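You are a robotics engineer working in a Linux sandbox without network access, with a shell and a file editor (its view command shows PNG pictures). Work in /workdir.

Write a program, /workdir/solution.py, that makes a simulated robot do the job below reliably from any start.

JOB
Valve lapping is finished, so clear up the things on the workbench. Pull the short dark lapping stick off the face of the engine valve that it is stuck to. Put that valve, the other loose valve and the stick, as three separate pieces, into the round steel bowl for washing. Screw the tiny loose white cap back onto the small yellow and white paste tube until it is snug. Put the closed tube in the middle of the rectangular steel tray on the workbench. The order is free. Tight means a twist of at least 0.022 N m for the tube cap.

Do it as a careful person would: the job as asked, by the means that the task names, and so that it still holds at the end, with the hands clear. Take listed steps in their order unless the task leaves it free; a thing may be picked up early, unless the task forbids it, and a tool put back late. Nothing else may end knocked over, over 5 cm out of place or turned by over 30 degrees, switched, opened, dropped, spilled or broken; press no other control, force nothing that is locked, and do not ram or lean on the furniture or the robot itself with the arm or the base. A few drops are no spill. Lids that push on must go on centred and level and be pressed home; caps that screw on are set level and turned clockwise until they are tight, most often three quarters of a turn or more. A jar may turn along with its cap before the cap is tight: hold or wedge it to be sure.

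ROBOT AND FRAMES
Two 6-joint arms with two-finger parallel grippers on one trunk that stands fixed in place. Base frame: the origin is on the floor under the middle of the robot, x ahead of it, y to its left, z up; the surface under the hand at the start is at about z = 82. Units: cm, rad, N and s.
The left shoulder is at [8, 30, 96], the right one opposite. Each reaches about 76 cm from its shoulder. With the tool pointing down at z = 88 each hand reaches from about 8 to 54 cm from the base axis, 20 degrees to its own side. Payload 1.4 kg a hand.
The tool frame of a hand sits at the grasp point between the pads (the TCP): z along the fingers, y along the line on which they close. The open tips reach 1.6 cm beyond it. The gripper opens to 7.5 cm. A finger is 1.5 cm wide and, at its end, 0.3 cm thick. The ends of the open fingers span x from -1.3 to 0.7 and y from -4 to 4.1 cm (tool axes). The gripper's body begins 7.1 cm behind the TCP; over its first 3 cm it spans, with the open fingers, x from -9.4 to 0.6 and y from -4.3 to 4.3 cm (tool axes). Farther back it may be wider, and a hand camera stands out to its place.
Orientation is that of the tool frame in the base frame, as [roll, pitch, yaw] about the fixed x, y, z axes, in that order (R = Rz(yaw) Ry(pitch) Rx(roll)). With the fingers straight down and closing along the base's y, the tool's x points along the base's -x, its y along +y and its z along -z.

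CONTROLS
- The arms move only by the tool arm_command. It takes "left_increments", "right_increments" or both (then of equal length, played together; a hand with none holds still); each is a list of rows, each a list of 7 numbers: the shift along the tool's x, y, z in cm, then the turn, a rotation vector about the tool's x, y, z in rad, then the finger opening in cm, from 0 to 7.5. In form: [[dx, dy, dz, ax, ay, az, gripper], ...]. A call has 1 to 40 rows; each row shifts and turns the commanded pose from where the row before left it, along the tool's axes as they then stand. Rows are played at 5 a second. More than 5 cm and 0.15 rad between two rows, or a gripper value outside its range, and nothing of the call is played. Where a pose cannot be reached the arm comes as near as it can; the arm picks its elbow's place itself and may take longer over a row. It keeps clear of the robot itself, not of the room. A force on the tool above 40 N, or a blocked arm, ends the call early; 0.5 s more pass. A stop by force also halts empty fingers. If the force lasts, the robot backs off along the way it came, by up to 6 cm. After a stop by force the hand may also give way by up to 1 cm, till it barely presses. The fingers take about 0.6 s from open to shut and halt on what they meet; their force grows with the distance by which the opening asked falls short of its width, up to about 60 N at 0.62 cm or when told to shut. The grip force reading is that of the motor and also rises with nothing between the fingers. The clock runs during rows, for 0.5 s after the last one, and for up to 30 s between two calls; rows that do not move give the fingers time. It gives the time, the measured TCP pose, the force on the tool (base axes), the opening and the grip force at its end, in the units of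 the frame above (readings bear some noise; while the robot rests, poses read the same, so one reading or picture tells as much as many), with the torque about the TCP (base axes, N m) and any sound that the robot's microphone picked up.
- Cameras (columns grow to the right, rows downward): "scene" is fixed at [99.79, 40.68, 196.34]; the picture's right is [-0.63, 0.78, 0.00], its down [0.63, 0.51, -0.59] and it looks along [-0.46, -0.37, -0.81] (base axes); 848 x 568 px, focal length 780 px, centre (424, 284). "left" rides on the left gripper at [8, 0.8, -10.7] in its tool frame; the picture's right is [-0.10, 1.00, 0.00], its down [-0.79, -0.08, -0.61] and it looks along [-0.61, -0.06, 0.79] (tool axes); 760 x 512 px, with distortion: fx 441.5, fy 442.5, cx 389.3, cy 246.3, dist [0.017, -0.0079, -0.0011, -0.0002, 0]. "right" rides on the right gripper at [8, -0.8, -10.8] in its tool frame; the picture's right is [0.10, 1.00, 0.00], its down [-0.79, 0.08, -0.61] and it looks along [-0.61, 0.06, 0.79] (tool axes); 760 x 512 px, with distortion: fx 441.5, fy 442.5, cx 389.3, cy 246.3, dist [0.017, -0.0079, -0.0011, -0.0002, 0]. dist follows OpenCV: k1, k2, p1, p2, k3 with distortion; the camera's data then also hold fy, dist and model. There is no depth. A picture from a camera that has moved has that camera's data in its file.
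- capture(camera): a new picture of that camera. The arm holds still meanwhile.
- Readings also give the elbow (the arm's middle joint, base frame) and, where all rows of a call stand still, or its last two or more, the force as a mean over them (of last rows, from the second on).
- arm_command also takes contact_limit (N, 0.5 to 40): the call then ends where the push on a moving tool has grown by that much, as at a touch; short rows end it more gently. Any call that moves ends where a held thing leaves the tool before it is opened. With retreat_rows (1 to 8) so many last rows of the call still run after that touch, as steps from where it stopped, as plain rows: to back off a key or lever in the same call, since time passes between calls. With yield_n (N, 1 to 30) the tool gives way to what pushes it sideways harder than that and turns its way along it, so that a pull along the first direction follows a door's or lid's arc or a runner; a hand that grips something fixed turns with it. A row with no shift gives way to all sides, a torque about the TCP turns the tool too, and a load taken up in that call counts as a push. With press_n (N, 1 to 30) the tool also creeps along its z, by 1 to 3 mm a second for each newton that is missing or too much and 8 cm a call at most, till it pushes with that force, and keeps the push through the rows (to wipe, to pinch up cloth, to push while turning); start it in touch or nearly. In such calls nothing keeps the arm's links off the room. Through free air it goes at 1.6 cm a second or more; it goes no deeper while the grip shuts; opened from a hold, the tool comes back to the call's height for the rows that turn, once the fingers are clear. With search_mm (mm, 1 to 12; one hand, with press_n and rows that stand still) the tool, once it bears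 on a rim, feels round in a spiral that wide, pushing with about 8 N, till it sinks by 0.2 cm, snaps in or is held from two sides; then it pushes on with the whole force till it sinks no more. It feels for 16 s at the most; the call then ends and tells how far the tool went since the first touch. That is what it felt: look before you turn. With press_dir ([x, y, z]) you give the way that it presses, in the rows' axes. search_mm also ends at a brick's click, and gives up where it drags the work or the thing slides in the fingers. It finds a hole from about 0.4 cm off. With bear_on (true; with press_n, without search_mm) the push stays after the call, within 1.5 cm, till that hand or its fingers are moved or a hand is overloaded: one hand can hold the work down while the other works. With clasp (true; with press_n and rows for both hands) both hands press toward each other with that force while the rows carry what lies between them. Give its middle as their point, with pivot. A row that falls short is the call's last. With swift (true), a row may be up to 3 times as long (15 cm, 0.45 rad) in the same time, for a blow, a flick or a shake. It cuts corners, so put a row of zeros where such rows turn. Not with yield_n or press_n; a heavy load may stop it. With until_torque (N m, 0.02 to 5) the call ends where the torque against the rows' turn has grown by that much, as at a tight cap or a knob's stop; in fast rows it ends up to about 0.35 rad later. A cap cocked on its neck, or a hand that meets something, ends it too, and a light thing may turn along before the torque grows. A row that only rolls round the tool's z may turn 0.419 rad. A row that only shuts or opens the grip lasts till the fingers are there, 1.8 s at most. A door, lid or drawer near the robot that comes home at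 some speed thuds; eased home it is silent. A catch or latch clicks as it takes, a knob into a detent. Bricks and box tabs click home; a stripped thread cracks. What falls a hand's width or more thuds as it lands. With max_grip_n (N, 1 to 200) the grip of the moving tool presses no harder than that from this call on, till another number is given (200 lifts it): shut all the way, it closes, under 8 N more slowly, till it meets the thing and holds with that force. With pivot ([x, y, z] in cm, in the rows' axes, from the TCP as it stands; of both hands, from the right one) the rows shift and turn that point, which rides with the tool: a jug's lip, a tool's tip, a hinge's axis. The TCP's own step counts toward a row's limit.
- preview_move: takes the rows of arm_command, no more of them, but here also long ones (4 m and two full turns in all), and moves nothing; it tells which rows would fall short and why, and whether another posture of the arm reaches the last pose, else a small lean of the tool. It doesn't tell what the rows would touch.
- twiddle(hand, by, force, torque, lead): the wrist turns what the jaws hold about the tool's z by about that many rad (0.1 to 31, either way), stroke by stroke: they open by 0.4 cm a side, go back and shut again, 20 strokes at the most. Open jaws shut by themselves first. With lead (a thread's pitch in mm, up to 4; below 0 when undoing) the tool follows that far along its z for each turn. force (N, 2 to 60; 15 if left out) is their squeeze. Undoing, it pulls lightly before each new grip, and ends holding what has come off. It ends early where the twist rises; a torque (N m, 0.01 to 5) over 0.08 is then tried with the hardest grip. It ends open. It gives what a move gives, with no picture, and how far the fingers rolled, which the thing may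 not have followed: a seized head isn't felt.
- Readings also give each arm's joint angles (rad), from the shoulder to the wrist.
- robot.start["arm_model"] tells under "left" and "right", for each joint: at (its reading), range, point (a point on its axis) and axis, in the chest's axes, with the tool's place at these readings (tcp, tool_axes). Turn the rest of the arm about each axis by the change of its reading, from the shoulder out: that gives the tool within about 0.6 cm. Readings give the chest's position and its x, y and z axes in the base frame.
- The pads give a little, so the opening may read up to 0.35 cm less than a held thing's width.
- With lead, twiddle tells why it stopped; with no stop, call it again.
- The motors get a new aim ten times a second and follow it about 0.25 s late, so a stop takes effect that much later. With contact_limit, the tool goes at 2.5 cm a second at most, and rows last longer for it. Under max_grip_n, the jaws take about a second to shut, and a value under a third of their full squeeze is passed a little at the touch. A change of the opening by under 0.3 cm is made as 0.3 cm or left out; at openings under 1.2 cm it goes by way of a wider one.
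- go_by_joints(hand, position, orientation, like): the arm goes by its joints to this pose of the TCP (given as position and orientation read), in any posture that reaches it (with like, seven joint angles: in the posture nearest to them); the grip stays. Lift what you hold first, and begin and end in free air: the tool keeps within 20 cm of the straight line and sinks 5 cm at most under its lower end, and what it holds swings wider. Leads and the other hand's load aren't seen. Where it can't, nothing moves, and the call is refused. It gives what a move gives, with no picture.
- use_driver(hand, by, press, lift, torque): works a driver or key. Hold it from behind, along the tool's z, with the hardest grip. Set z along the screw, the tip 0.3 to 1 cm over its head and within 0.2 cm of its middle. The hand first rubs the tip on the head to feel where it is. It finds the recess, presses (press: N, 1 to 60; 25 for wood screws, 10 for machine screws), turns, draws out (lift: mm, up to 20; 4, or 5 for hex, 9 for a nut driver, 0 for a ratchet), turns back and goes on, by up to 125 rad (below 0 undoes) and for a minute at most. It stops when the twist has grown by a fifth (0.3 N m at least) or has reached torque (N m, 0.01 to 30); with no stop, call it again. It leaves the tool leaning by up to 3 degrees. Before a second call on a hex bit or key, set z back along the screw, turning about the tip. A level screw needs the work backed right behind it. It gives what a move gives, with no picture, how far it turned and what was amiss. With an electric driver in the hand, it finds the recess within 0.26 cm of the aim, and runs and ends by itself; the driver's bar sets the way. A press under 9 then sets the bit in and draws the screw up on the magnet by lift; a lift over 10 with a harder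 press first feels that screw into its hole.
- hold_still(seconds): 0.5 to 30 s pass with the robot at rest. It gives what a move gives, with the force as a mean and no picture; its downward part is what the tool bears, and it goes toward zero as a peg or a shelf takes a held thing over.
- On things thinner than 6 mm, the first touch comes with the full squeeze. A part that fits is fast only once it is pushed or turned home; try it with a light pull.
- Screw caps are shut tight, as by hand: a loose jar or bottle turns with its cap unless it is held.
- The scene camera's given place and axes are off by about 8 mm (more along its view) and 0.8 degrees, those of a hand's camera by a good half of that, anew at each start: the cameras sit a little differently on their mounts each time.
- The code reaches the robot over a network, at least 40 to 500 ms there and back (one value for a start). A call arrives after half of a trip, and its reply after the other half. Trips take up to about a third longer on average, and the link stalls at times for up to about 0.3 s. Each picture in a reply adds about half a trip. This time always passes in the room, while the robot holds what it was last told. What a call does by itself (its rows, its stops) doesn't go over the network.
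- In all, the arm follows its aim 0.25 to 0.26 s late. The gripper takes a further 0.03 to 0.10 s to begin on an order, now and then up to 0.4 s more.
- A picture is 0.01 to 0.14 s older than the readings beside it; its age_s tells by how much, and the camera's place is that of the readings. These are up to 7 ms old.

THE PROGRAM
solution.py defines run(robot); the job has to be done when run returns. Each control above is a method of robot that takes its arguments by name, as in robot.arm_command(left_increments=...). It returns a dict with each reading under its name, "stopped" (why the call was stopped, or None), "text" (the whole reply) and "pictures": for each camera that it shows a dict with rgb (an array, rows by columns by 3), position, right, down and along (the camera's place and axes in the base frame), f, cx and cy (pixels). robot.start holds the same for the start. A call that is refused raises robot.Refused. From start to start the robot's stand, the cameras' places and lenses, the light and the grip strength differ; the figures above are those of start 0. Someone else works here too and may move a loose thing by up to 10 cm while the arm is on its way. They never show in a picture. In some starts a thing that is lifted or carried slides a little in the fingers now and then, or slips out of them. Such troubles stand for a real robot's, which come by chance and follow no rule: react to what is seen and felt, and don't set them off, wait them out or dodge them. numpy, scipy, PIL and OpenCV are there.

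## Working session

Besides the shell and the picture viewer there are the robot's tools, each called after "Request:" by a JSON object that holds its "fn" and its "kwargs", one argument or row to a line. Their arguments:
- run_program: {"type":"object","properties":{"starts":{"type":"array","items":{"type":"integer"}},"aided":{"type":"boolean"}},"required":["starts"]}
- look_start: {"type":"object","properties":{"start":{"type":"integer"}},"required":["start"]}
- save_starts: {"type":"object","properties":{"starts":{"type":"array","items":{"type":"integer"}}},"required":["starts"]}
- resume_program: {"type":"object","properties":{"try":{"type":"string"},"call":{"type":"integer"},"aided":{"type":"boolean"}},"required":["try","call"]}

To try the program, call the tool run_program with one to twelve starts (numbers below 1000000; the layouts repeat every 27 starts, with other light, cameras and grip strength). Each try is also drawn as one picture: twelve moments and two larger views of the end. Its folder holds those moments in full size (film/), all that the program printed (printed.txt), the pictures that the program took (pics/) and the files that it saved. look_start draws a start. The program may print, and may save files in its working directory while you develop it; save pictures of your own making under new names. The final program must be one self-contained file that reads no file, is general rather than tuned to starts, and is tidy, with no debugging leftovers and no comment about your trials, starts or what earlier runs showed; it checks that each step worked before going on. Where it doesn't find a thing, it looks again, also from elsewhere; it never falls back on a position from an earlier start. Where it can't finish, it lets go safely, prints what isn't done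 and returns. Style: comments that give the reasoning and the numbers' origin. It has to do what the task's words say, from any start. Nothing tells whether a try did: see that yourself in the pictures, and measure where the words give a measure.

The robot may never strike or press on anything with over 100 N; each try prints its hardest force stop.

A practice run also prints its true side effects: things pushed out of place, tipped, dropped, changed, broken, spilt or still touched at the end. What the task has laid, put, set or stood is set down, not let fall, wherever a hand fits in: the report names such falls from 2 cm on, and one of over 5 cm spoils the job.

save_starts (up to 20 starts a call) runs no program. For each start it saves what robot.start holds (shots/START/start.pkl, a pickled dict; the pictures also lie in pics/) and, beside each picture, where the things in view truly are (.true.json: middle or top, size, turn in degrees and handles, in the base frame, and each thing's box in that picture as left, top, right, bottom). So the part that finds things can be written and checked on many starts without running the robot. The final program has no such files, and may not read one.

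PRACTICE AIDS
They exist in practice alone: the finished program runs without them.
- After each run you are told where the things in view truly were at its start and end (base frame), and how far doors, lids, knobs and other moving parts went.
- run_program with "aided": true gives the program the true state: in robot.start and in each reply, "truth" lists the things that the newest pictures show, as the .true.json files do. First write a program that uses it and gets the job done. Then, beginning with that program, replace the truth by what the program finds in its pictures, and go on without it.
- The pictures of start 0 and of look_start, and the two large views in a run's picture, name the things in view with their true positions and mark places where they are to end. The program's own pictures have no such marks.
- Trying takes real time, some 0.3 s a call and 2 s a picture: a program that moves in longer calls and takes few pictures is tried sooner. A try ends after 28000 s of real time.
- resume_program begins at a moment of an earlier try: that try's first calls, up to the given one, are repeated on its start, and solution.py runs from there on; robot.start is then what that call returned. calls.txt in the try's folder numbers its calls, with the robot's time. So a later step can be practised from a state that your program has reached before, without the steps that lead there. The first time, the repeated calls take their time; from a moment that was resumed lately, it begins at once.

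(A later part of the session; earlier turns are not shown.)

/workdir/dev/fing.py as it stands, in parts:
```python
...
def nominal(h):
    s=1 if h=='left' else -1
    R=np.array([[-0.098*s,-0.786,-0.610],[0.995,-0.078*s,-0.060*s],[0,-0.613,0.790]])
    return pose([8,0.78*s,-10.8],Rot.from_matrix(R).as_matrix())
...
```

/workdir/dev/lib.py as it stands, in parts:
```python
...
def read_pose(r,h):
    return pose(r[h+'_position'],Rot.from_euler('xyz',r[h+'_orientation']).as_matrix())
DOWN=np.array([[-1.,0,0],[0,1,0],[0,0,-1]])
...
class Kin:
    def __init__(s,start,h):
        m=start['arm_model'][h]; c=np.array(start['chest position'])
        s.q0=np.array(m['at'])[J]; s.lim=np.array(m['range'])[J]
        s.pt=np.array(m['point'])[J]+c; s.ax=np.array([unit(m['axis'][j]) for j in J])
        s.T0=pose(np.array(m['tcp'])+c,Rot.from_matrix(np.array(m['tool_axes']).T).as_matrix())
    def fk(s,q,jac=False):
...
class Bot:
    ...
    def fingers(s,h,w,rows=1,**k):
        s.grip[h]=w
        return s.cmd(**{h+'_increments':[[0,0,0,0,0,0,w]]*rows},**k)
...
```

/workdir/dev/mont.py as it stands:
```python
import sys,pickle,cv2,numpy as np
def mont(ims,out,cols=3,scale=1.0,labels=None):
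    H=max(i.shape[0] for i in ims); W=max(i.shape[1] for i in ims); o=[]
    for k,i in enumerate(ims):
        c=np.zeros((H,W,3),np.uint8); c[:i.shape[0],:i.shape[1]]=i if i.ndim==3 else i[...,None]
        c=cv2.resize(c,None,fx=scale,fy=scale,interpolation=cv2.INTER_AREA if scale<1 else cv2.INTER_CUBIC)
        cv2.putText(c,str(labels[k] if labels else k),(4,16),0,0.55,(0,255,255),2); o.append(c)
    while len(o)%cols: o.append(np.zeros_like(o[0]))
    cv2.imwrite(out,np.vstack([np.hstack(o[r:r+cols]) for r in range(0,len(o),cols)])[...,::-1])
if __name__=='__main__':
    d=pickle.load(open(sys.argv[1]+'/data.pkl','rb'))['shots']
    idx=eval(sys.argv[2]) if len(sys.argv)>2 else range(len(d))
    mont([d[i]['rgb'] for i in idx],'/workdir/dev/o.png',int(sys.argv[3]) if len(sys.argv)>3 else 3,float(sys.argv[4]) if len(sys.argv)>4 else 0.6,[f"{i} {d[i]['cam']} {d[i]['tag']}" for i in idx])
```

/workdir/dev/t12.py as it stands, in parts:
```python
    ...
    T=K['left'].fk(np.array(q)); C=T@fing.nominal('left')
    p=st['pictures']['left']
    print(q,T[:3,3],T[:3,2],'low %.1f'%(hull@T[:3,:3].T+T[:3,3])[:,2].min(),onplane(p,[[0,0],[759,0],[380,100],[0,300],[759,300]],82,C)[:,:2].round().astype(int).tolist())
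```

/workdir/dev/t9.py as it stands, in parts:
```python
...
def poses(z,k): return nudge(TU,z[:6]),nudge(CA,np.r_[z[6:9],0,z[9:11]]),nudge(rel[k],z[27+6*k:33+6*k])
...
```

View /workdir/dev/o.png

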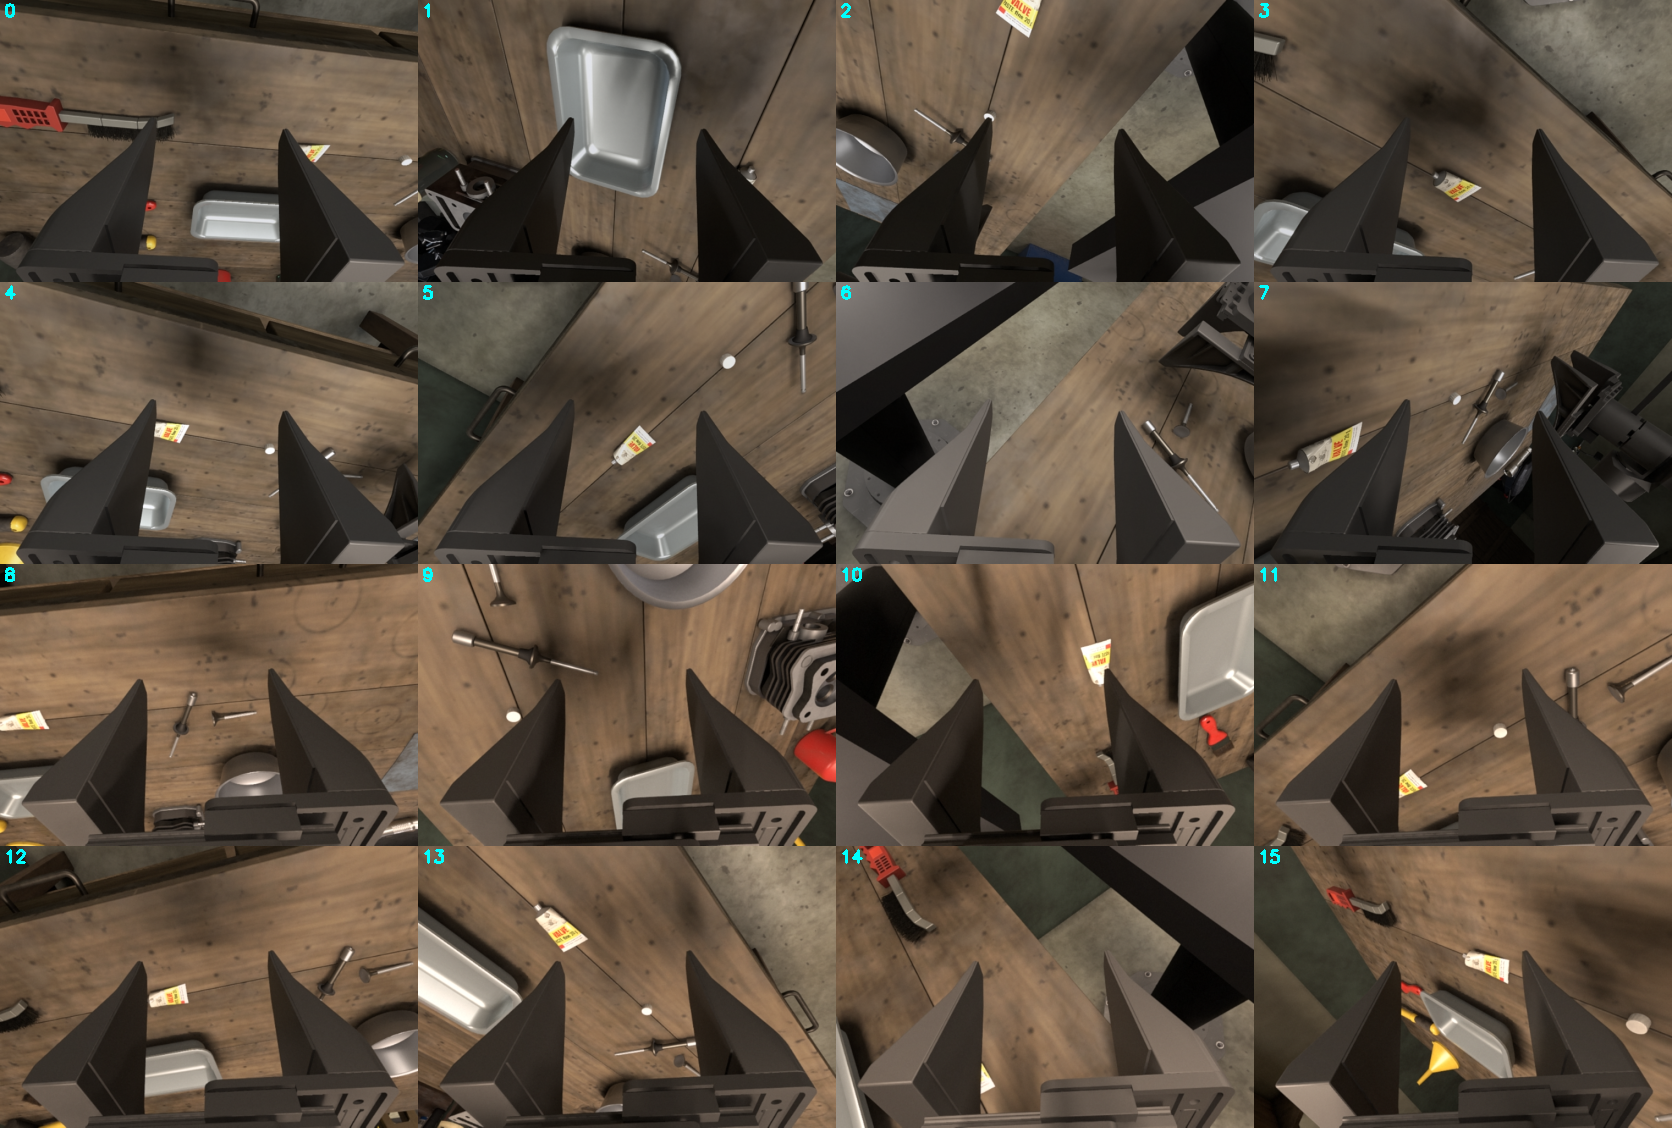

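```bash
cd /workdir; python3 - <<'E'
import pickle,numpy as np
st,c=pickle.load(open('runs/014_start2/rec.pkl','rb'))
print([k for k in st]); print({k:v for k,v in st['pictures']['left'].items() if k!='rgb'}); print({k:v for k,v in st['pictures']['scene'].items() if k!='rgb'}); print([k for k in c[1][2]], c[1][2]['text'])
for s in range(8):
    st,c=pickle.load(open(f'runs/014_start{s}/rec.pkl','rb')); print(st['chest position'],st['chest axes'],st['left_position'],st['pictures']['left']['f'],st['pictures']['right']['f'],st['arm_model']['left']['point'][0])
E
cat > src/a_core.py <<'E'
import itertools

import cv2
import numpy as np
from scipy.optimize import least_squares
from scipy.spatial.transform import Rotation

BENCH = 82.0  # given height of the bench top; the calibration makes it exact by definition
UP = np.array([0.0, 0.0, 1.0])


# ---------------------------------------------------------------- geometry (cm, rad)

def rot(vector):
    return cv2.Rodrigues(np.asarray(vector, float))[0]


def turn_of(R):
    return Rotation.from_matrix(R[:3, :3]).as_rotvec()


def pose(place=(0, 0, 0), R=np.eye(3)):
    T = np.eye(4)
    T[:3, :3], T[:3, 3] = R, place
    return T


def step(x):
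    """The pose reached by the shift x[:3] and the turn x[3:]."""
    return pose(x[:3], rot(x[3:6]))


def inv(T):
    return pose(-T[:3, :3].T @ T[:3, 3], T[:3, :3].T)


def apply(T, points):
    return np.asarray(points, float) @ T[:3, :3].T + T[:3, 3]


def unit(v):
    return v / np.linalg.norm(v, axis=-1, keepdims=True)


def axes(*columns):
    """The rotation nearest to three rounded axes."""
    return Rotation.from_matrix(np.array(columns).T).as_matrix()


def read_tool(reply, side):
    return pose(reply[side + "_position"],
                Rotation.from_euler("xyz", reply[side + "_orientation"]).as_matrix())


def read_camera(picture):
    return pose(picture["position"], axes(picture["right"], picture["down"], picture["along"]))


# ---------------------------------------------------------------- the arms' kinematics

JOINTS = [0, 1, 3, 4, 5, 6]  # the third of the seven listed joints has no range


class Kinematics:
    """One arm's model, and what has to be added to its readings to get the true poses."""

    # Spread expected of: joint zeros, shift and tilt of the arm's foot, shift and turn of
    # the camera against where the fingers' outline puts it.
    SPREAD = np.repeat([0.04, 0.04, 0.4, 0.015, 0.15, 0.006], 3)

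    def __init__(self, start, side):
        model = start["arm_model"][side]
        chest = pose(start["chest position"], axes(*start["chest axes"]))
        self.side = side
        self.mirror = 1 if side == "left" else -1
        self.at = np.array(model["at"])[JOINTS]
        self.low, self.high = np.array(model["range"])[JOINTS].T
        self.points = apply(chest, np.array(model["point"])[JOINTS])
        self.axes = unit(np.array(model["axis"])[JOINTS]) @ chest[:3, :3].T
        self.tool_at = chest @ pose(model["tcp"], axes(*model["tool_axes"]))
        self.given_mount = inv(read_tool(start, side)) @ read_camera(start["pictures"][side])
        self.mount = self.given_mount  # the camera as seen from the fingers
        self.errors = np.zeros(18)

    def forward(self, q, with_jacobian=False):
        T, points, directions = np.eye(4), [], []
        for point, axis, angle in zip(self.points, self.axes, q - self.at):
            points.append(apply(T, point))
            directions.append(T[:3, :3] @ axis)
            R = rot(axis * angle)
            T = T @ pose(point - R @ point, R)
        T = T @ self.tool_at
        if not with_jacobian:
            return T
        return T, np.c_[np.cross(directions, T[:3, 3] - np.array(points)), directions].T

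    def inverse(self, goal, q, margin=0.0):
        """Joint angles near q at which the tool reads `goal`, or None."""
        weight = np.repeat([1.0, 15.0], 3)  # a radian counts as the hand's length
        for _ in range(30):
            T, jacobian = self.forward(q, True)
            miss = np.r_[goal[:3, 3] - T[:3, 3], turn_of(goal @ inv(T))] * weight
            if np.linalg.norm(miss) < 0.005:
                return q
            jacobian = jacobian * weight[:, None]
            change = np.linalg.solve(jacobian.T @ jacobian + 0.3 * np.eye(6), jacobian.T @ miss)
            change *= min(1.0, 0.5 / np.abs(change).max())
            q = np.clip(q + change, self.low + margin, self.high - margin)
        return None

    def correction(self, q, errors):
        """(before, after) such that the true camera is before @ read tool @ after."""
        foot = pose(self.points[0])
        before = (foot @ step(errors[6:12]) @ inv(foot)
                  @ self.forward(q + errors[:6]) @ inv(self.forward(q)))
        return before, self.mount @ step(errors[12:])

    def true_tool(self, q, read=None):
        before, after = self.correction(q, self.errors)
        return before @ (self.forward(q) if read is None else read) @ after @ inv(self.mount)

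    def true_inverse(self, goal, q, margin=0.0):
        """Joint readings at which the fingers truly are at `goal`, or None."""
        foot = pose(self.points[0])
        aim = (foot @ inv(step(self.errors[6:12])) @ inv(foot) @ goal
               @ self.mount @ inv(step(self.errors[12:])) @ inv(self.mount))
        q = self.inverse(aim, q + self.errors[:6], margin)
        return None if q is None else q - self.errors[:6]


# ---------------------------------------------------------------- pictures

# Corners of a finger, measured in hand pictures: (x, y beyond its pad, z) in the tool frame.
FINGER_FRONT = np.array([[0.587, -0.039, 1.552], [0.613, 0.213, 1.656], [0.594, 0.321, 1.359],
                         [0.587, 0.695, -0.757], [0.597, 0.827, -1.272], [0.602, 2.168, -4.533]])
FINGER_BACK = np.array([[-0.673, -0.025, 1.516], [-3.629, 0.073, -2.087]])
FINGER_PLATE = np.array([[0.606, -3.1, -6.243], [0.588, -1.137, -6.23]])  # on one finger only


def on_finger(corners, opening, sign):
    return (np.asarray(corners) + [0, opening / 2, 0]) * [1, sign, 1]


def sample(image, uv):
    uv = np.asarray(uv, np.float32)
    return cv2.remap(image, uv[..., 0], uv[..., 1], cv2.INTER_LINEAR,
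                     borderMode=cv2.BORDER_REPLICATE)


def blur(image, sigma):
    return cv2.GaussianBlur(image, (0, 0), sigma)


class View:
    """A hand picture with the pose that it was taken from."""

    def __init__(self, picture, arm, q, opening):
        self.arm, self.opening = arm, opening
        self.read = read_camera(picture) @ inv(arm.given_mount)
        exact = arm.inverse(self.read, q)  # the picture's pose is newer than the last readings
        self.q = q if exact is None else exact
        self.focal = np.array([picture["f"], picture.get("fy", picture["f"])])
        self.centre = np.array([picture["cx"], picture["cy"]])
        self.dist = np.array(picture.get("dist", np.zeros(5)), float)
        self.size = np.array(picture["rgb"].shape[1::-1])
        # Logarithms turn exposure, colour cast and shade into offsets. Red over blue tells
        # wood from all that is grey; green over blue tells the tube's yellow.
        log = np.log(blur(picture["rgb"].astype(np.float32), 0.8) + 10)
        self.light = log.mean(axis=2)
        self.warmth = blur(log[..., 0] - log[..., 2], 0.8)
        self.green = blur(log[..., 1] - log[..., 2], 0.8)
        self.locate()

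    def locate(self):
        self.tool = self.arm.true_tool(self.q, self.read)
        self.camera = self.tool @ self.arm.mount

    def project(self, points, camera=None):
        X = apply(inv(self.camera if camera is None else camera), points)
        x, y = np.moveaxis(X[..., :2] / np.maximum(X[..., 2:], 0.1), -1, 0)
        k1, k2, p1, p2, _ = self.dist
        r2 = np.minimum(x * x + y * y, 3.0)
        radial = 1 + k1 * r2 + k2 * r2 * r2
        return np.stack([x * radial + 2 * p1 * x * y + p2 * (r2 + 2 * x * x),
                         y * radial + 2 * p2 * x * y + p1 * (r2 + 2 * y * y)],
                        axis=-1) * self.focal + self.centre

    def within(self, uv, border=2):
        return ((uv > border) & (uv < self.size - 1 - border)).all(axis=-1)

    def unblocked(self):
        """1 where the picture shows something other than its own hand."""
        free = np.ones(self.size[::-1], np.uint8)
        root = [[0.6, 2.3, -6.3], [0.6, 0, -6.3]]
        faces = [np.r_[FINGER_FRONT, root], np.r_[FINGER_FRONT[:1], FINGER_BACK, root[1:]],
                 [root[1], FINGER_BACK[1], [-8, 0, -6.3]]]
        shapes = [on_finger(face, self.opening, sign) for face in faces for sign in (1, -1)]
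        shapes.append([[0.7, -5, -6.1], [0.7, 5, -6.1], [0.7, 5, -11], [0.7, -5, -11]])
        for shape in shapes:
            cv2.fillPoly(free, [self.project(shape, self.arm.mount).round().astype(np.int32)], 0)
        return cv2.erode(free, np.ones((5, 5), np.uint8))


def peaks(profiles, offsets):
    """Where each profile (a row, sampled at offsets) is highest, between samples, and how high."""
    k = np.clip(profiles.argmax(axis=1), 1, len(offsets) - 2)
    a, b, c = (profiles[np.arange(len(k)), k + i] for i in (-1, 0, 1))
    shift = np.clip((a - c) / (2 * np.minimum(a - 2 * b + c, -1e-9)), -1, 1)
    return offsets[k] + shift * (offsets[1] - offsets[0]), b


def normals(uv, uv_ahead):
    along = unit(uv_ahead - uv + 1e-9)
    return np.stack([-along[:, 1], along[:, 0]], axis=1)


# ---------------------------------------------------------------- calibration

def calibrate_mount(arm, views):
    """Find the camera's true place on the hand from the outline of the open fingers.

    The fingers stand still in the views while the room behind them changes, so their
    edges are the ones that survive averaging."""
    tensor = 0
    for view in views:
        layers = np.dstack([view.light, 2 * view.warmth])
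        gx, gy = (cv2.Sobel(layers, -1, *order) / 8 for order in ((1, 0), (0, 1)))
        products = np.dstack([(gx * gx).sum(2), (gx * gy).sum(2), (gy * gy).sum(2)])
        tensor += products / (np.sqrt(products[..., :1] + products[..., 2:]) + 0.01) / len(views)
    front, back = FINGER_FRONT, FINGER_BACK
    edges = [(front[0], front[1], 4), (front[2], front[3], 12), (front[4], front[5], 12),
             (back[0], back[1], 14), (front[0], back[0], 5)]
    points, ahead = [], []
    for sign in (1, -1):
        for a, b, count in edges + [(*FINGER_PLATE, 10)] * (sign == arm.mirror):
            a, b = on_finger([a, b], views[0].opening, sign)
            points.extend(a + (b - a) * (i + 0.5) / count for i in range(count))
            ahead.extend([unit(b - a) * 0.05] * count)
    points, view = np.array(points), views[0]

    def across(image, uv, n):
        t = sample(image, uv)
        return t[..., 0] * n[..., 0] ** 2 + 2 * t[..., 1] * n[..., 0] * n[..., 1] + t[..., 2] * n[..., 1] ** 2

    def outline(x):
        mount = arm.given_mount @ step(x)
        uv = view.project(points, mount)
        return uv, normals(uv, view.project(points + ahead, mount))

    # The camera may sit a centimetre off: try all shifts first, then fit shift and turn.
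    lateral, axial = np.arange(-1.4, 1.41, 0.08), np.arange(-1.8, 1.81, 0.2)
    shifts = np.array(list(itertools.product(lateral, lateral, axial)))
    uv = view.project(points - (shifts @ arm.given_mount[:3, :3].T)[:, None], arm.given_mount)
    strength = across(blur(tensor, 2), uv, outline(np.zeros(6))[1])
    x = np.r_[shifts[np.sqrt(np.maximum(strength, 0)).mean(axis=1).argmax()], 0, 0, 0]
    for reach in (6, 4, 2, 2):
        uv, n = outline(x)
        offsets = np.arange(-reach, reach + 0.1, 0.5)
        found, height = peaks(across(tensor, uv[:, None] + n[:, None] * offsets[:, None], n[:, None]), offsets)
        weight = np.clip(height / 0.04, 0, 1)
        fit = least_squares(lambda x: np.r_[(((outline(x)[0] - uv) * n).sum(1) - found) * weight, x[3:] * 60],
                            x, loss="cauchy", f_scale=reach / 4)
        x = fit.x
    arm.mount = arm.given_mount @ step(x)
    return np.median(np.abs(fit.fun[:-3]))


def bench_grid(x_range, y_range, pitch, z=BENCH):
    x, y = np.meshgrid(np.arange(*x_range, pitch), np.arange(*y_range, pitch), indexing="ij")
    return np.dstack([x, y, np.full_like(x, z)])


def wood_marks(view):
    """Knots and stains of the bench top in a view: their rays (camera frame) and descriptors."""
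    pitch, corner = 0.08, np.array([20, -45])
    grid = bench_grid((corner[0], 72), (corner[1], 45), pitch)
    uv = view.project(grid)
    near = np.linalg.norm(grid - view.camera[:3, 3], axis=2) < 48
    seen = view.within(uv) & near & (sample(view.unblocked(), uv) > 0)
    warmth = sample(blur(view.warmth, 2), uv)
    wood = (seen & (warmth > np.percentile(warmth[seen], 70) - 0.2)).astype(np.uint8)
    wood = cv2.erode(cv2.morphologyEx(wood, cv2.MORPH_CLOSE, np.ones((7, 7))), np.ones((7, 7))) * seen
    wood, light = wood.astype(np.float32), sample(view.light, uv)
    grain = (light - blur(light * wood, 12) / (blur(wood, 12) + 1e-4)) * wood
    grain = (128 + 127 * np.tanh(blur(grain, 1) / 0.12)).astype(np.uint8)
    sift = cv2.SIFT_create(1200, contrastThreshold=0.02, edgeThreshold=8)
    found = sift.detect(grain, cv2.erode(wood, np.ones((9, 9))).astype(np.uint8))
    upright = {k.pt: cv2.KeyPoint(*k.pt, k.size, 0, k.response, k.octave) for k in found}
    found, descriptors = sift.compute(grain, list(upright.values()))
    places = np.array([[*(corner + pitch * (np.array(k.pt[::-1]) - 0.25)), BENCH] for k in found])
    return apply(inv(view.camera), places.reshape(-1, 3)), descriptors


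def hit_bench(cameras, rays):
    directions = np.einsum("...ij,...j->...i", cameras[..., :3, :3], rays)
    reach = (BENCH - cameras[..., 2, 3]) / directions[..., 2]
    return cameras[..., :2, 3] + directions[..., :2] * reach[..., None]


def calibrate_arms(arms, views):
    """Fit both arms' errors so that marks seen in two views meet on the bench top.

    Returns how many pairs of marks agree to a millimetre."""
    marks = [wood_marks(view) for view in views]
    places = [hit_bench(view.camera, rays) for view, (rays, _) in zip(views, marks)]
    pairs = []
    for i, j in itertools.combinations(range(len(views)), 2):
        if min(len(places[i]), len(places[j])) < 10:
            continue
        near = np.linalg.norm(places[i][:, None] - places[j], axis=2) < 9  # 2 x 6 degrees at 40 cm
        ranked = cv2.BFMatcher().knnMatch(marks[i][1], marks[j][1], 2, mask=near.astype(np.uint8))
        match = np.array([(m[0].queryIdx, m[0].trainIdx) for m in ranked
                          if len(m) == 2 and m[0].distance < 0.75 * m[1].distance])
        if len(match) < 10:
            continue
        _, agree = cv2.estimateAffine2D(places[i][match[:, 0]], places[j][match[:, 1]],
                                        ransacReprojThreshold=0.4)
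        if agree is not None and agree.sum() >= 8:
            pairs += [(i, j, marks[i][0][a], marks[j][0][b]) for a, b in match[agree.ravel() > 0][:60]]
    if len(pairs) < 50:
        return 0
    first, second, rays1, rays2 = map(np.array, zip(*pairs))
    sigma = 0.0012 * np.hypot(np.linalg.norm(rays1, axis=1), np.linalg.norm(rays2, axis=1))  # half a pixel
    # Unknowns: 18 errors an arm, and for each view the joints' play of about 0.8 mm and 0.15 degrees.
    spread = np.r_[np.tile(Kinematics.SPREAD, 2), np.tile(np.repeat([0.08, 0.0026], 3), len(views))]
    own = [np.r_[18 * arms.index(view.arm) + np.arange(18), 36 + 6 * i + np.arange(6)]
           for i, view in enumerate(views)]

    def camera(view, x):
        before, after = view.arm.correction(view.q, x[:18])
        return before @ view.read @ step(x[18:]) @ after

    x = np.r_[arms[0].errors, arms[1].errors, np.zeros(6 * len(views))]
    for tolerance in (30, 15, 8, 4, 2, 1.5, 1.5):  # Gauss-Newton, ever less patient with outliers
        nudges = np.r_[np.zeros((1, 24)), 1e-5 * np.eye(24)]
        cameras = np.array([[camera(view, x[k] + n) for n in nudges] for view, k in zip(views, own)])
        gap, jacobian = 0, np.zeros((len(pairs), 2, len(x)))
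        for index, rays, sign in ((first, rays1, 1), (second, rays2, -1)):
            hits = sign * hit_bench(cameras[index], rays[:, None]) / sigma[:, None, None]
            gap = gap + hits[:, 0]
            jacobian[np.arange(len(pairs))[:, None], :, np.array(own)[index]] += (hits[:, 1:] - hits[:, :1]) / 1e-5
        weight = np.repeat(1 / (1 + (gap ** 2).sum(axis=1) / tolerance ** 2), 2)
        A = jacobian.reshape(-1, len(x))
        x = x - np.linalg.solve(A.T @ (A * weight[:, None]) + np.diag(spread ** -2.0),
                                A.T @ (gap.ravel() * weight) + x / spread ** 2)
    arms[0].errors, arms[1].errors = x[:18], x[18:36]
    for view in views:
        view.locate()
    return int((np.linalg.norm(gap, axis=1) * sigma < 0.1).sum())
E
cat > dev/t13.py <<'E'
import sys,time,pickle,os; sys.path.insert(0,'/workdir/dev'); sys.path.insert(0,'/workdir/src')
from a_core import *
import ba, fing
np.set_printoptions(precision=2,suppress=True,linewidth=200)
ref,mref=pickle.load(open('/workdir/dev/map.pkl','rb')); V,XM=pickle.load(open('/workdir/dev/V1.pkl','rb'))
SH=[(0,0),(5,0),(5,10),(0,5),(5,5)]
def load(s,run='014'):
    st,c=pickle.load(open(f'runs/{run}_start{s}/rec.pkl','rb')); arms=[Kinematics(st,h) for h in('left','right')]; last=st; views=[]
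    for n,k,r,_,_ in c:
        if n=='capture':
            h=k['camera']
            if h=='scene': continue
            v=View(r['pictures'][h],arms[h=='right'],np.array(last[h+'_joint angles'])[JOINTS],last[h+'_width']); v.pic=dict(r['pictures'][h],cam=h); v.truth=r.get('truth'); views.append(v)
        else: last=r
    return st,arms,views
if __name__=='__main__':
  for s in range(8):
    st,arms,views=load(s); t=time.time()
    for a in arms:
        e=calibrate_mount(a,[v for v in views if v.arm is a]); D=inv(fing.mount(a.side,XM[2*s+(a.side=='right')]))@a.mount
        print(s,a.side,'%.2f'%e,(inv(a.given_mount)@a.mount)[:3,3],'vs old',D[:3,3],np.degrees(turn_of(D)))
    for v in views: v.locate()
    t1=time.time(); n=calibrate_arms(arms,views); t2=time.time(); e0=[a.errors for a in arms]; n2=calibrate_arms(arms,views)
    print('  pairs',n,n2,'t %.1f %.1f'%(t1-t,t2-t1))
    for a,e in zip(arms,e0): print('  ',np.degrees(a.errors[:6]),a.errors[6:9],np.degrees(a.errors[9:12]),a.errors[12:15],np.degrees(a.errors[15:]),'2nd round change',np.abs((a.errors-e)/a.SPREAD).max().round(2))
    pickle.dump([(a.mount,a.errors) for a in arms],open(f'dev/cal{s}.pkl','wb'))
E
python3 dev/t13.py
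```

```text
['stopped', 'text', 'time', 'left_position', 'left_orientation', 'left_wrist_force', 'left_ft_torque', 'left_width', 'left_grasp_force', 'left_joint angles', 'left_elbow', 'right_position', 'right_orientation', 'right_wrist_force', 'right_ft_torque', 'right_width', 'right_grasp_force', 'right_joint angles', 'right_elbow', 'chest position', 'chest axes', 'truth', 'pictures', 'arm_model']
{'position': array([31.72, 30.7 , 99.23]), 'right': array([0.1055, 0.9944, 0.0056]), 'down': array([ 0.7848, -0.0868,  0.6137]), 'along': array([ 0.6107, -0.0603, -0.7896]), 'f': 441.5, 'cx': 389.3, 'cy': 246.3, 'fy': 442.5, 'dist': array([ 0.017 , -0.0079, -0.0011, -0.0002,  0.    ]), 'model': 'radial', 'age_s': 0.126}
{'position': array([ 54.72, -43.96, 166.24]), 'right': array([0.9605, 0.2784, 0.    ]), 'down': array([ 0.2358, -0.8136, -0.5315]), 'along': array([-0.148 ,  0.5105, -0.847 ]), 'f': 638.7, 'cx': 424.0, 'cy': 284.0, 'age_s': 0.096}
['stopped', 'text', 'taken', 'truth', 'pictures'] taken
[0.01, -0.01, 96.01] [[1.0, 0.0, 0.0], [0.0, 1.0, 0.0], [0.0, 0.0, 1.0]] [39.87, 29.93, 88.5] 441.5 441.5 [6.0, 30.0, -4.09]
[0.01, -0.0, 96.01] [[1.0, 0.0, 0.0], [0.0, 1.0, 0.0], [0.0, 0.0, 1.0]] [39.77, 29.65, 88.5] 441.5 441.5 [6.0, 30.0, -4.09]
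[0.0, -0.02, 96.0] [[1.0, 0.0, 0.0], [0.0, 1.0, 0.0], [0.0, 0.0, 1.0]] [39.75, 29.98, 88.45] 441.5 441.5 [6.0, 30.0, -4.09]
[0.0, 0.01, 96.01] [[1.0, 0.0, 0.0], [0.0, 1.0, 0.0], [0.0, 0.0, 1.0]] [39.62, 30.06, 88.47] 441.5 441.5 [6.0, 30.0, -4.09]
[-0.01, -0.0, 96.0] [[1.0, 0.0, 0.0], [0.0, 1.0, 0.0], [0.0, 0.0, 1.0]] [39.35, 30.28, 88.9] 441.5 441.5 [6.0, 30.0, -4.09]
[0.01, -0.02, 95.99] [[1.0, 0.0, 0.0], [0.0, 1.0, 0.0], [0.0, 0.0, 1.0]] [39.75, 30.16, 88.43] 441.5 441.5 [6.0, 30.0, -4.09]
[-0.01, 0.0, 96.0] [[1.0, 0.0, 0.0], [0.0, 1.0, 0.0], [0.0, 0.0, 1.0]] [39.67, 30.04, 88.45] 441.5 441.5 [6.0, 30.0, -4.09]
[-0.01, -0.01, 96.0] [[1.0, 0.0, 0.0], [0.0, 1.0, 0.0], [0.0, 0.0, 1.0]] [39.59, 30.09, 88.64] 441.5 441.5 [6.0, 30.0, -4.09]
0 left 0.16 [ 0.13 -0.52 -1.01] vs old [ 0.1 -0.   0. ] [-0.01 -0.34  0.2 ]
0 right 0.11 [ 0.13 -0.14  0.39] vs old [-0.1  -0.02 -0.01] [-0.08  0.38 -0.18]
  pairs 3077 3570 t 0.9 7.3
   [-1.29 -0.02  0.91  2.63  1.43  0.79] [ 0.12 -0.53 -0.8 ] [-0.06 -0.63  0.18] [-0.11  0.2   0.19] [-0.63 -0.08  0.09] 2nd round change 0.27
   [ 2.75  0.26  0.65 -2.88  4.54  2.27] [-0.12  0.53 -0.79] [ 0.07 -1.22  0.39] [0.04 0.21 0.08] [-0.42 -0.12 -0.09] 2nd round change 0.28
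1 left 0.12 [-0.41 -0.23 -0.71] vs old [-0. -0.  0.] [-0.01  0.01  0.03]
1 right 0.14 [ 0.13 -0.68 -0.74] vs old [-0.02 -0.08  0.1 ] [-0.22  0.1   0.06]
  pairs 3441 3993 t 0.8 6.8
   [-1.88  0.18  1.05  6.31  0.74 -0.21] [ 0.11 -0.37 -0.9 ] [-0.16 -0.66  0.26] [-0.05  0.19  0.18] [-0.49 -0.1   0.03] 2nd round change 0.3
   [ 1.66  0.15  1.01  0.21 -0.71 -2.56] [-0.11  0.37 -0.6 ] [-0.06 -0.89  0.23] [0.14 0.21 0.09] [-0.54  0.15 -0.19] 2nd round change 0.32
2 left 0.21 [ 0.55 -0.14  0.06] vs old [-0.    0.    0.01] [ 0.03 -0.   -0.01]
2 right 0.17 [-0.28 -0.7   0.23] vs old [ 0.24 -0.07  0.19] [-0.04 -0.66  0.69]
  pairs 4272 4328 t 0.8 6.6
   [-0.01 -0.19  0.58  1.98  2.33  0.91] [ 0.01 -0.33 -0.74] [-0.08 -0.46  0.  ] [-0.13  0.17  0.07] [-0.55 -0.06  0.11] 2nd round change 0.09
   [ 0.26  0.1   1.06 -0.17 -1.22 -1.42] [-0.01  0.33 -0.58] [ 0.01 -0.91  0.04] [0.01 0.19 0.06] [-0.51 -0.03 -0.08] 2nd round change 0.13
3 left 0.17 [-0.02  0.28 -0.01] vs old [ 0.12 -0.02 -0.  ] [-0.13 -0.41  0.2 ]
3 right 0.16 [0.3  0.14 0.1 ] vs old [0.17 0.05 0.  ] [ 0.26 -0.61  0.2 ]
  pairs 3210 3176 t 0.8 7.0
   [ 0.44  0.04  1.02 -1.67  0.35 -1.55] [-0.02 -0.23 -0.55] [ 0.1  -0.87 -0.06] [-0.02  0.23  0.1 ] [-0.45 -0.03  0.06] 2nd round change 0.1
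   [-0.21  0.36  1.26 -1.18  0.2   4.46] [ 0.02  0.23 -0.75] [ 0.02 -1.43 -0.03] [0.09 0.14 0.06] [-0.59  0.02 -0.  ] 2nd round change 0.13
4 left 0.14 [0.33 0.54 0.08] vs old [ 0.06 -0.02 -0.  ] [-0.08 -0.21  0.09]
4 right 0.18 [ 0.21 -0.07  0.78] vs old [-0.04 -0.01 -0.01] [-0.04  0.13 -0.07]
  pairs 3279 3355 t 0.8 7.3
   [ 1.09  0.01  0.02 -2.9  -0.82  1.72] [-0.06 -0.19 -0.66] [ 0.27 -0.49 -0.15] [-0.09  0.19  0.13] [-0.32 -0.02  0.06] 2nd round change 0.11
   [-1.05 -0.28  1.55 -0.5   1.04  3.28] [ 0.06  0.19 -0.64] [ 0.1  -0.79 -0.15] [0.06 0.18 0.04] [-0.35 -0.05 -0.05] 2nd round change 0.17
5 left 0.13 [ 0.03  0.02 -0.21] vs old [-0.01  0.02  0.  ] [0.13 0.05 0.01]
5 right 0.10 [-0.04 -0.43 -0.07] vs old [ 0.12  0.04 -0.  ] [ 0.22 -0.46  0.2 ]
  pairs 3282 3287 t 0.9 7.6
   [-0.56  0.01  1.15  0.83 -0.88  1.81] [ 0.04 -0.07 -0.86] [ 0.15 -1.16  0.08] [-0.06  0.3   0.23] [-0.49 -0.01  0.04] 2nd round change 0.11
   [ 0.69 -0.28  1.16 -0.8   0.58  2.6 ] [-0.04  0.07 -0.73] [ 0.02 -0.7   0.1 ] [0.2  0.31 0.15] [-0.52  0.08 -0.17] 2nd round change 0.14
6 left 0.16 [-0.49 -0.48 -0.39] vs old [-0.11  0.03  0.01] [ 0.13  0.39 -0.12]
6 right 0.19 [-0.58 -0.12  0.08] vs old [ 0.09  0.01 -0.01] [ 0.12 -0.36  0.14]
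  pairs 4256 4292 t 0.9 7.5
   [-0.25  0.14  1.32 -1.35 -1.2  -0.41] [ 0.01 -0.14 -0.42] [-0.   -0.96  0.04] [0.01 0.29 0.19] [-0.59  0.06  0.08] 2nd round change 0.11
   [-0.03  0.37  0.61 -0.39  0.13  0.51] [-0.01  0.14 -0.58] [ 0.07 -0.83 -0.  ] [0.19 0.32 0.15] [-0.47  0.02 -0.23] 2nd round change 0.08
7 left 0.15 [-0.04 -0.11 -0.7 ] vs old [-0.01 -0.    0.01] [ 0.01  0.05 -0.01]
7 right 0.12 [ 0.45  0.12 -0.09] vs old [0.93 0.19 0.05] [ 0.91 -3.33  1.32]
  pairs 3375 3463 t 0.9 7.8
   [ 1.15  0.23  0.87 -2.32  0.89  1.8 ] [-0.05 -0.23 -0.61] [ 0.04 -1.03 -0.16] [-0.1   0.28  0.16] [-0.43 -0.    0.11] 2nd round change 0.23
   [-0.64  0.25  1.63 -0.09  1.03  4.62] [ 0.05  0.23 -0.81] [-0.12 -1.64 -0.09] [0.01 0.29 0.15] [-0.5  -0.02  0.09] 2nd round change 0.15
```

```bash
cd /workdir; sed -i 's/SPREAD = np.repeat(\[0.04, 0.04, 0.4, 0.015, 0.15, 0.006\], 3)/SPREAD = np.repeat([0.04, 0.04, 0.5, 0.015, 0.25, 0.01], 3)/' src/a_core.py; cat > dev/t14.py <<'E'
from t13 import *
D=pickle.load(open('dev/e5.pkl','rb'))
def ev(arms,verbose=False):
    P=[];O=[];tags=[]
    for a in arms:
        for d in D[a.side]:
            read=d[3]@fing.nominal(a.side)@inv(a.given_mount); q=a.inverse(read,d[2])
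            P.append(a.true_tool(q,read)); O.append(d[4]@inv(a.mount)); tags.append((a.side,d[0],d[1],d[2]))
    def res(x):
        G=step([x[0],x[1],0,0,0,x[2]])
        return np.array([np.r_[(G@p)[:3,3]-o[:3,3],np.degrees(turn_of(G@p@inv(o)))] for p,o in zip(P,O)])
    s=least_squares(lambda x:res(x)[:,:2].ravel(),np.zeros(3)); r=res(s.x); L=np.array([t[0]=='left' for t in tags])
    print('   L mean',r[L].mean(0),'sd',r[L].std(0),'| R',r[~L].mean(0),r[~L].std(0))
    if verbose:
        for t,e in list(zip(tags,r))[::5]: print(t,e)
st,arms,views=load(5)
for a in arms: calibrate_mount(a,[v for v in views if v.arm is a])
for name,keep in [('all',range(16)),('no6L',[i for i in range(16) if i!=14]),('6',[0,1,2,4,6,7,8,9,10,11,13,15]),('5',[0,1,4,6,7,8,9,10,13,15]),('4',[1,4,6,7,8,9,10,15])]:
    for a in arms: a.errors=np.zeros(18)
    for v in views: v.locate()
    print(name,calibrate_arms(arms,[views[i] for i in keep])); ev(arms,name=='all')
E
python3 dev/t14.py
```

```text
all 3278
   L mean [ 0.12 -0.33 -0.72 -0.06  0.02  0.41] sd [0.2  0.21 0.13 0.12 0.13 0.15] | R [-0.16  0.46 -0.85 -0.    0.37  0.39] [0.14 0.23 0.16 0.16 0.19 0.15]
('left', '006', '7 -150', array([0.69, 0.25, 1.45, 1.11, 1.46, 0.19])) [ 0.04 -0.55 -0.76 -0.09 -0.02  0.29]
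('left', '006', '3.5 -120', array([0.65, 0.26, 1.59, 0.97, 1.44, 0.67])) [ 0.17 -0.27 -0.81 -0.14 -0.16  0.24]
('left', '008', '', array([0.72, 1.03, 0.85, 1.25, 1.57, 0.08])) [ 0.1  -0.52 -0.48 -0.1  -0.06  0.27]
('left', '008', '5 -150', array([0.7 , 0.27, 1.52, 1.03, 1.46, 0.16])) [ 0.23 -0.4  -0.7  -0.09  0.08  0.58]
('left', '009', '', array([0.64, 0.21, 1.61, 1.  , 1.41, 0.63])) [ 0.2  -0.36 -0.8  -0.01  0.04  0.25]
('left', '009', 'press', array([ 0.74,  0.28,  1.56,  0.96,  1.47, -0.13])) [ 0.05 -0.51 -0.74 -0.02  0.09  0.54]
('left', '011', 'back', array([0.65, 0.24, 1.61, 0.95, 1.43, 0.55])) [ 0.27 -0.21 -0.73 -0.17 -0.06  0.61]
('left', '011', 'back', array([0.65, 0.25, 1.62, 0.93, 1.43, 0.56])) [ 0.21 -0.26 -0.78 -0.11 -0.08  0.4 ]
('left', '011', 'end', array([ 0.85,  0.11,  1.81,  0.87,  1.5 , -1.64])) [-0.73 -0.31 -0.89  0.19 -0.03  0.14]
('left', '012', 'grip', array([0.56, 0.82, 1.23, 1.07, 1.57, 0.09])) [ 0.13 -0.33 -0.63 -0.04 -0.06  0.53]
('left', '012', '', array([ 0.56,  0.27,  2.27, -0.08,  0.92,  0.67])) [ 0.08 -0.34 -0.55 -0.17 -0.05  0.37]
('left', '013', '', array([ 0.75,  0.26,  1.53,  1.  ,  1.48, -0.12])) [-0.04 -0.59 -0.69 -0.11  0.01  0.28]
('right', '006', '5 -120', array([0.44, 0.77, 1.57, 1.06, 0.36, 1.31])) [-0.26  0.39 -0.93 -0.05  0.52  0.51]
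('right', '006', '', array([0.44, 0.77, 1.57, 1.06, 0.36, 1.31])) [-0.34  0.39 -0.96 -0.07  0.29  0.38]
('right', '008', 'grip', array([ 0.46,  0.57,  1.68,  0.91,  1.56, -0.98])) [-0.32  0.94 -0.72  0.    0.24  0.58]
('right', '008', '5 -180', array([0.44, 0.77, 1.56, 1.04, 0.33, 1.29])) [-0.12  0.27 -0.96 -0.07  0.46  0.22]
('right', '008', '5 -120', array([0.44, 0.78, 1.56, 1.04, 0.33, 1.29])) [-0.12  0.29 -0.95 -0.06  0.45  0.23]
('right', '009', 0.4, array([0.44, 0.78, 1.55, 1.04, 0.33, 1.29])) [-0.16  0.31 -0.93 -0.11  0.42  0.22]
('right', '012', 7, array([0.32, 0.41, 1.72, 0.52, 0.81, 0.45])) [ 0.2   0.76 -0.48  0.34  0.3   0.61]
('right', '013', '', array([0.44, 0.78, 1.56, 1.04, 0.33, 1.29])) [-0.13  0.3  -0.93 -0.09  0.46  0.23]
('right', '013', '', array([0.44, 0.78, 1.55, 1.06, 0.3 , 1.29])) [-0.28  0.41 -0.96 -0.08  0.35  0.5 ]
no6L 2985
   L mean [ 0.12 -0.32 -0.7  -0.06  0.05  0.44] sd [0.19 0.19 0.12 0.12 0.13 0.16] | R [-0.16  0.44 -0.8  -0.    0.36  0.39] [0.13 0.22 0.15 0.15 0.19 0.15]
6 1749
   L mean [ 0.09 -0.24 -0.47 -0.04  0.01  0.34] sd [0.14 0.13 0.07 0.12 0.12 0.16] | R [-0.12  0.33 -0.48 -0.09  0.37  0.26] [0.11 0.15 0.09 0.16 0.18 0.15]
5 1117
   L mean [ 0.09 -0.21 -0.46 -0.02  0.07  0.41] sd [0.13 0.12 0.07 0.12 0.12 0.15] | R [-0.12  0.29 -0.43 -0.13  0.4   0.28] [0.12 0.16 0.12 0.18 0.18 0.17]
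4 683
   L mean [ 0.11 -0.28 -0.48 -0.04 -0.03  0.64] sd [0.16 0.13 0.06 0.13 0.12 0.16] | R [-0.15  0.39 -0.48 -0.1   0.36  0.49] [0.13 0.16 0.12 0.13 0.18 0.14]
```

```bash
cd /workdir; python3 - <<'E'
s=open('src/a_core.py').read()
s=s.replace('''    sigma = 0.0012 * np.hypot(np.linalg.norm(rays1, axis=1), np.linalg.norm(rays2, axis=1))  # half a pixel
''','')
s=s.replace('''        gap, jacobian = 0, np.zeros((len(pairs), 2, len(x)))
        for index, rays, sign in ((first, rays1, 1), (second, rays2, -1)):
            hits = sign * hit_bench(cameras[index], rays[:, None]) / sigma[:, None, None]
            gap = gap + hits[:, 0]
            jacobian[np.arange(len(pairs))[:, None], :, np.array(own)[index]] += (hits[:, 1:] - hits[:, :1]) / 1e-5
''','''        one, two = hit_bench(cameras[first], rays1[:, None]), hit_bench(cameras[second], rays2[:, None])
        gap, jacobian = apart(one[:, 0], two[:, 0]), np.zeros((len(pairs), 2, len(x)))
        for index, nudged in ((first, apart(one[:, 1:], two[:, :1])), (second, apart(one[:, :1], two[:, 1:]))):
            jacobian[np.arange(len(pairs))[:, None], :, np.array(own)[index]] += (nudged - gap[:, None]) / 1e-5
''')
s=s.replace('''    x = np.r_[arms[0].errors''','''    def apart(one, two):  # as an angle, in half pixels: a gap in cm would reward a shrunken room
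        return (one - two)[..., :2] / (0.0012 * np.hypot(one[..., 2:], two[..., 2:]))

    x = np.r_[arms[0].errors''')
s=s.replace('''    directions = np.einsum("...ij,...j->...i", cameras[..., :3, :3], rays)
    reach = (BENCH - cameras[..., 2, 3]) / directions[..., 2]
    return cameras[..., :2, 3] + directions[..., :2] * reach[..., None]''','''    """Where rays (camera frame) meet the bench top: x, y and the distance from the camera."""
    directions = np.einsum("...ij,...j->...i", cameras[..., :3, :3], unit(rays))
    reach = (BENCH - cameras[..., 2:3, 3]) / directions[..., 2:]
    return np.concatenate([cameras[..., :2, 3] + directions[..., :2] * reach, reach], axis=-1)''')
s=s.replace("places = [hit_bench(view.camera, rays) for","places = [hit_bench(view.camera, rays)[:, :2] for")
s=s.replace("return int((np.linalg.norm(gap, axis=1) * sigma < 0.1).sum())","return int((np.linalg.norm(gap, axis=1) < 2).sum())").replace("agree to a millimetre","agree to a pixel")
open('src/a_core.py','w').write(s)
E
sed -i "s/ev(arms,name=='all')/ev(arms)/" dev/t14.py; python3 dev/t14.py
```

```text
all 3663
   L mean [ 0.05 -0.02 -0.02 -0.09 -0.    0.01] sd [0.1  0.08 0.05 0.12 0.12 0.16] | R [-0.07  0.03  0.06 -0.03  0.33 -0.02] [0.07 0.08 0.05 0.15 0.18 0.14]
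no6L 3341
   L mean [ 0.05 -0.01 -0.   -0.08  0.01 -0.  ] sd [0.1  0.08 0.05 0.12 0.12 0.16] | R [-0.07  0.02  0.08 -0.02  0.32 -0.05] [0.07 0.08 0.05 0.15 0.18 0.14]
6 1963
   L mean [ 0.05 -0.03 -0.03 -0.05 -0.    0.01] sd [0.1  0.08 0.04 0.12 0.12 0.16] | R [-0.07  0.04  0.08 -0.1   0.34 -0.09] [0.07 0.08 0.05 0.16 0.18 0.15]
5 1268
   L mean [ 0.05 -0.03 -0.07 -0.02  0.05 -0.06] sd [0.1  0.08 0.05 0.12 0.12 0.15] | R [-0.07  0.04  0.06 -0.14  0.36 -0.17] [0.07 0.08 0.05 0.17 0.18 0.15]
4 776
   L mean [ 0.05 -0.05 -0.11 -0.04  0.02  0.09] sd [0.1  0.09 0.05 0.13 0.12 0.16] | R [-0.06  0.07  0.04 -0.16  0.36 -0.02] [0.07 0.08 0.05 0.14 0.19 0.14]
```

```bash
cd /workdir
python3 dev/t13.py | grep -A2 pairs | head -9; cat > dev/t15.py <<'E'
from t13 import *
from mont import mont
def cal(s,run='014'):
    st,arms,views=load(s,run)
    for a,(m,e) in zip(arms,pickle.load(open(f'dev/cal{s}.pkl','rb'))): a.mount,a.errors=m,e
    for v in views: v.locate()
    return st,arms,views
if __name__=='__main__':
  ims=[]
  for s,i in((0,8),(1,11),(3,12),(4,13),(6,8),(7,9)):
    st,arms,views=cal(s); v=views[i]; sh=SH[s%5]
    g=bench_grid((34+sh[0],52+sh[0]),(-21+sh[1],21+sh[1]),0.08,82.8); uv=v.project(g); m=(v.within(uv)&(sample(v.unblocked(),uv)>0))
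    L,W,G=[sample(c,uv) for c in(v.light,v.warmth,v.green)]; l0,w0,g0=[np.median(c[m]) for c in(L,W,G)]; print(s,l0,w0,g0)
    u8=lambda a:np.clip(a*m,0,255).astype(np.uint8)
    ims+=[sample(v.pic['rgb'],uv)*m[...,None],u8(128+128*(L-l0)),u8(255*(w0-W)/w0)]
  mont(ims,'dev/o.png',3)
E
python3 dev/t15.py
```

```text
  pairs 3456 3876 t 1.2 10.9
   [-1.25  0.84 -0.47  3.04  1.55  0.67] [ 0.18 -0.16 -0.19] [-0.1  -0.49  0.18] [-0.03 -0.15 -0.23] [-0.62 -0.01 -0.02] 2nd round change 0.08
   [ 2.73  1.11 -0.92 -2.39  4.67  2.13] [-0.18  0.16 -0.21] [ 0.04 -1.05  0.38] [-0.02 -0.1  -0.3 ] [-0.36 -0.23  0.04] 2nd round change 0.13
--
  pairs 3749 4324 t 1.2 11.8
   [-1.79  0.92 -0.27  6.76  0.88 -0.32] [ 0.16 -0.03 -0.35] [-0.17 -0.49  0.25] [ 0.02 -0.13 -0.21] [-0.48 -0.06 -0.08] 2nd round change 0.16
   [ 1.59  0.81 -0.15  0.5  -0.58 -2.58] [-0.16  0.03  0.02] [-0.09 -0.71  0.22] [ 0.05 -0.12 -0.29] [-0.52  0.16 -0.15] 2nd round change 0.06
--
  pairs 4581 4591 t 1.3 12.7
0 4.6713376 0.36690313 0.20408933
1 4.5174274 0.2949356 0.17286931
3 4.4248433 0.35712248 0.19964942
4 4.7915936 0.35537928 0.1929329
6 4.797935 0.25490838 0.14980978
7 4.5627127 0.38885468 0.21760029
```

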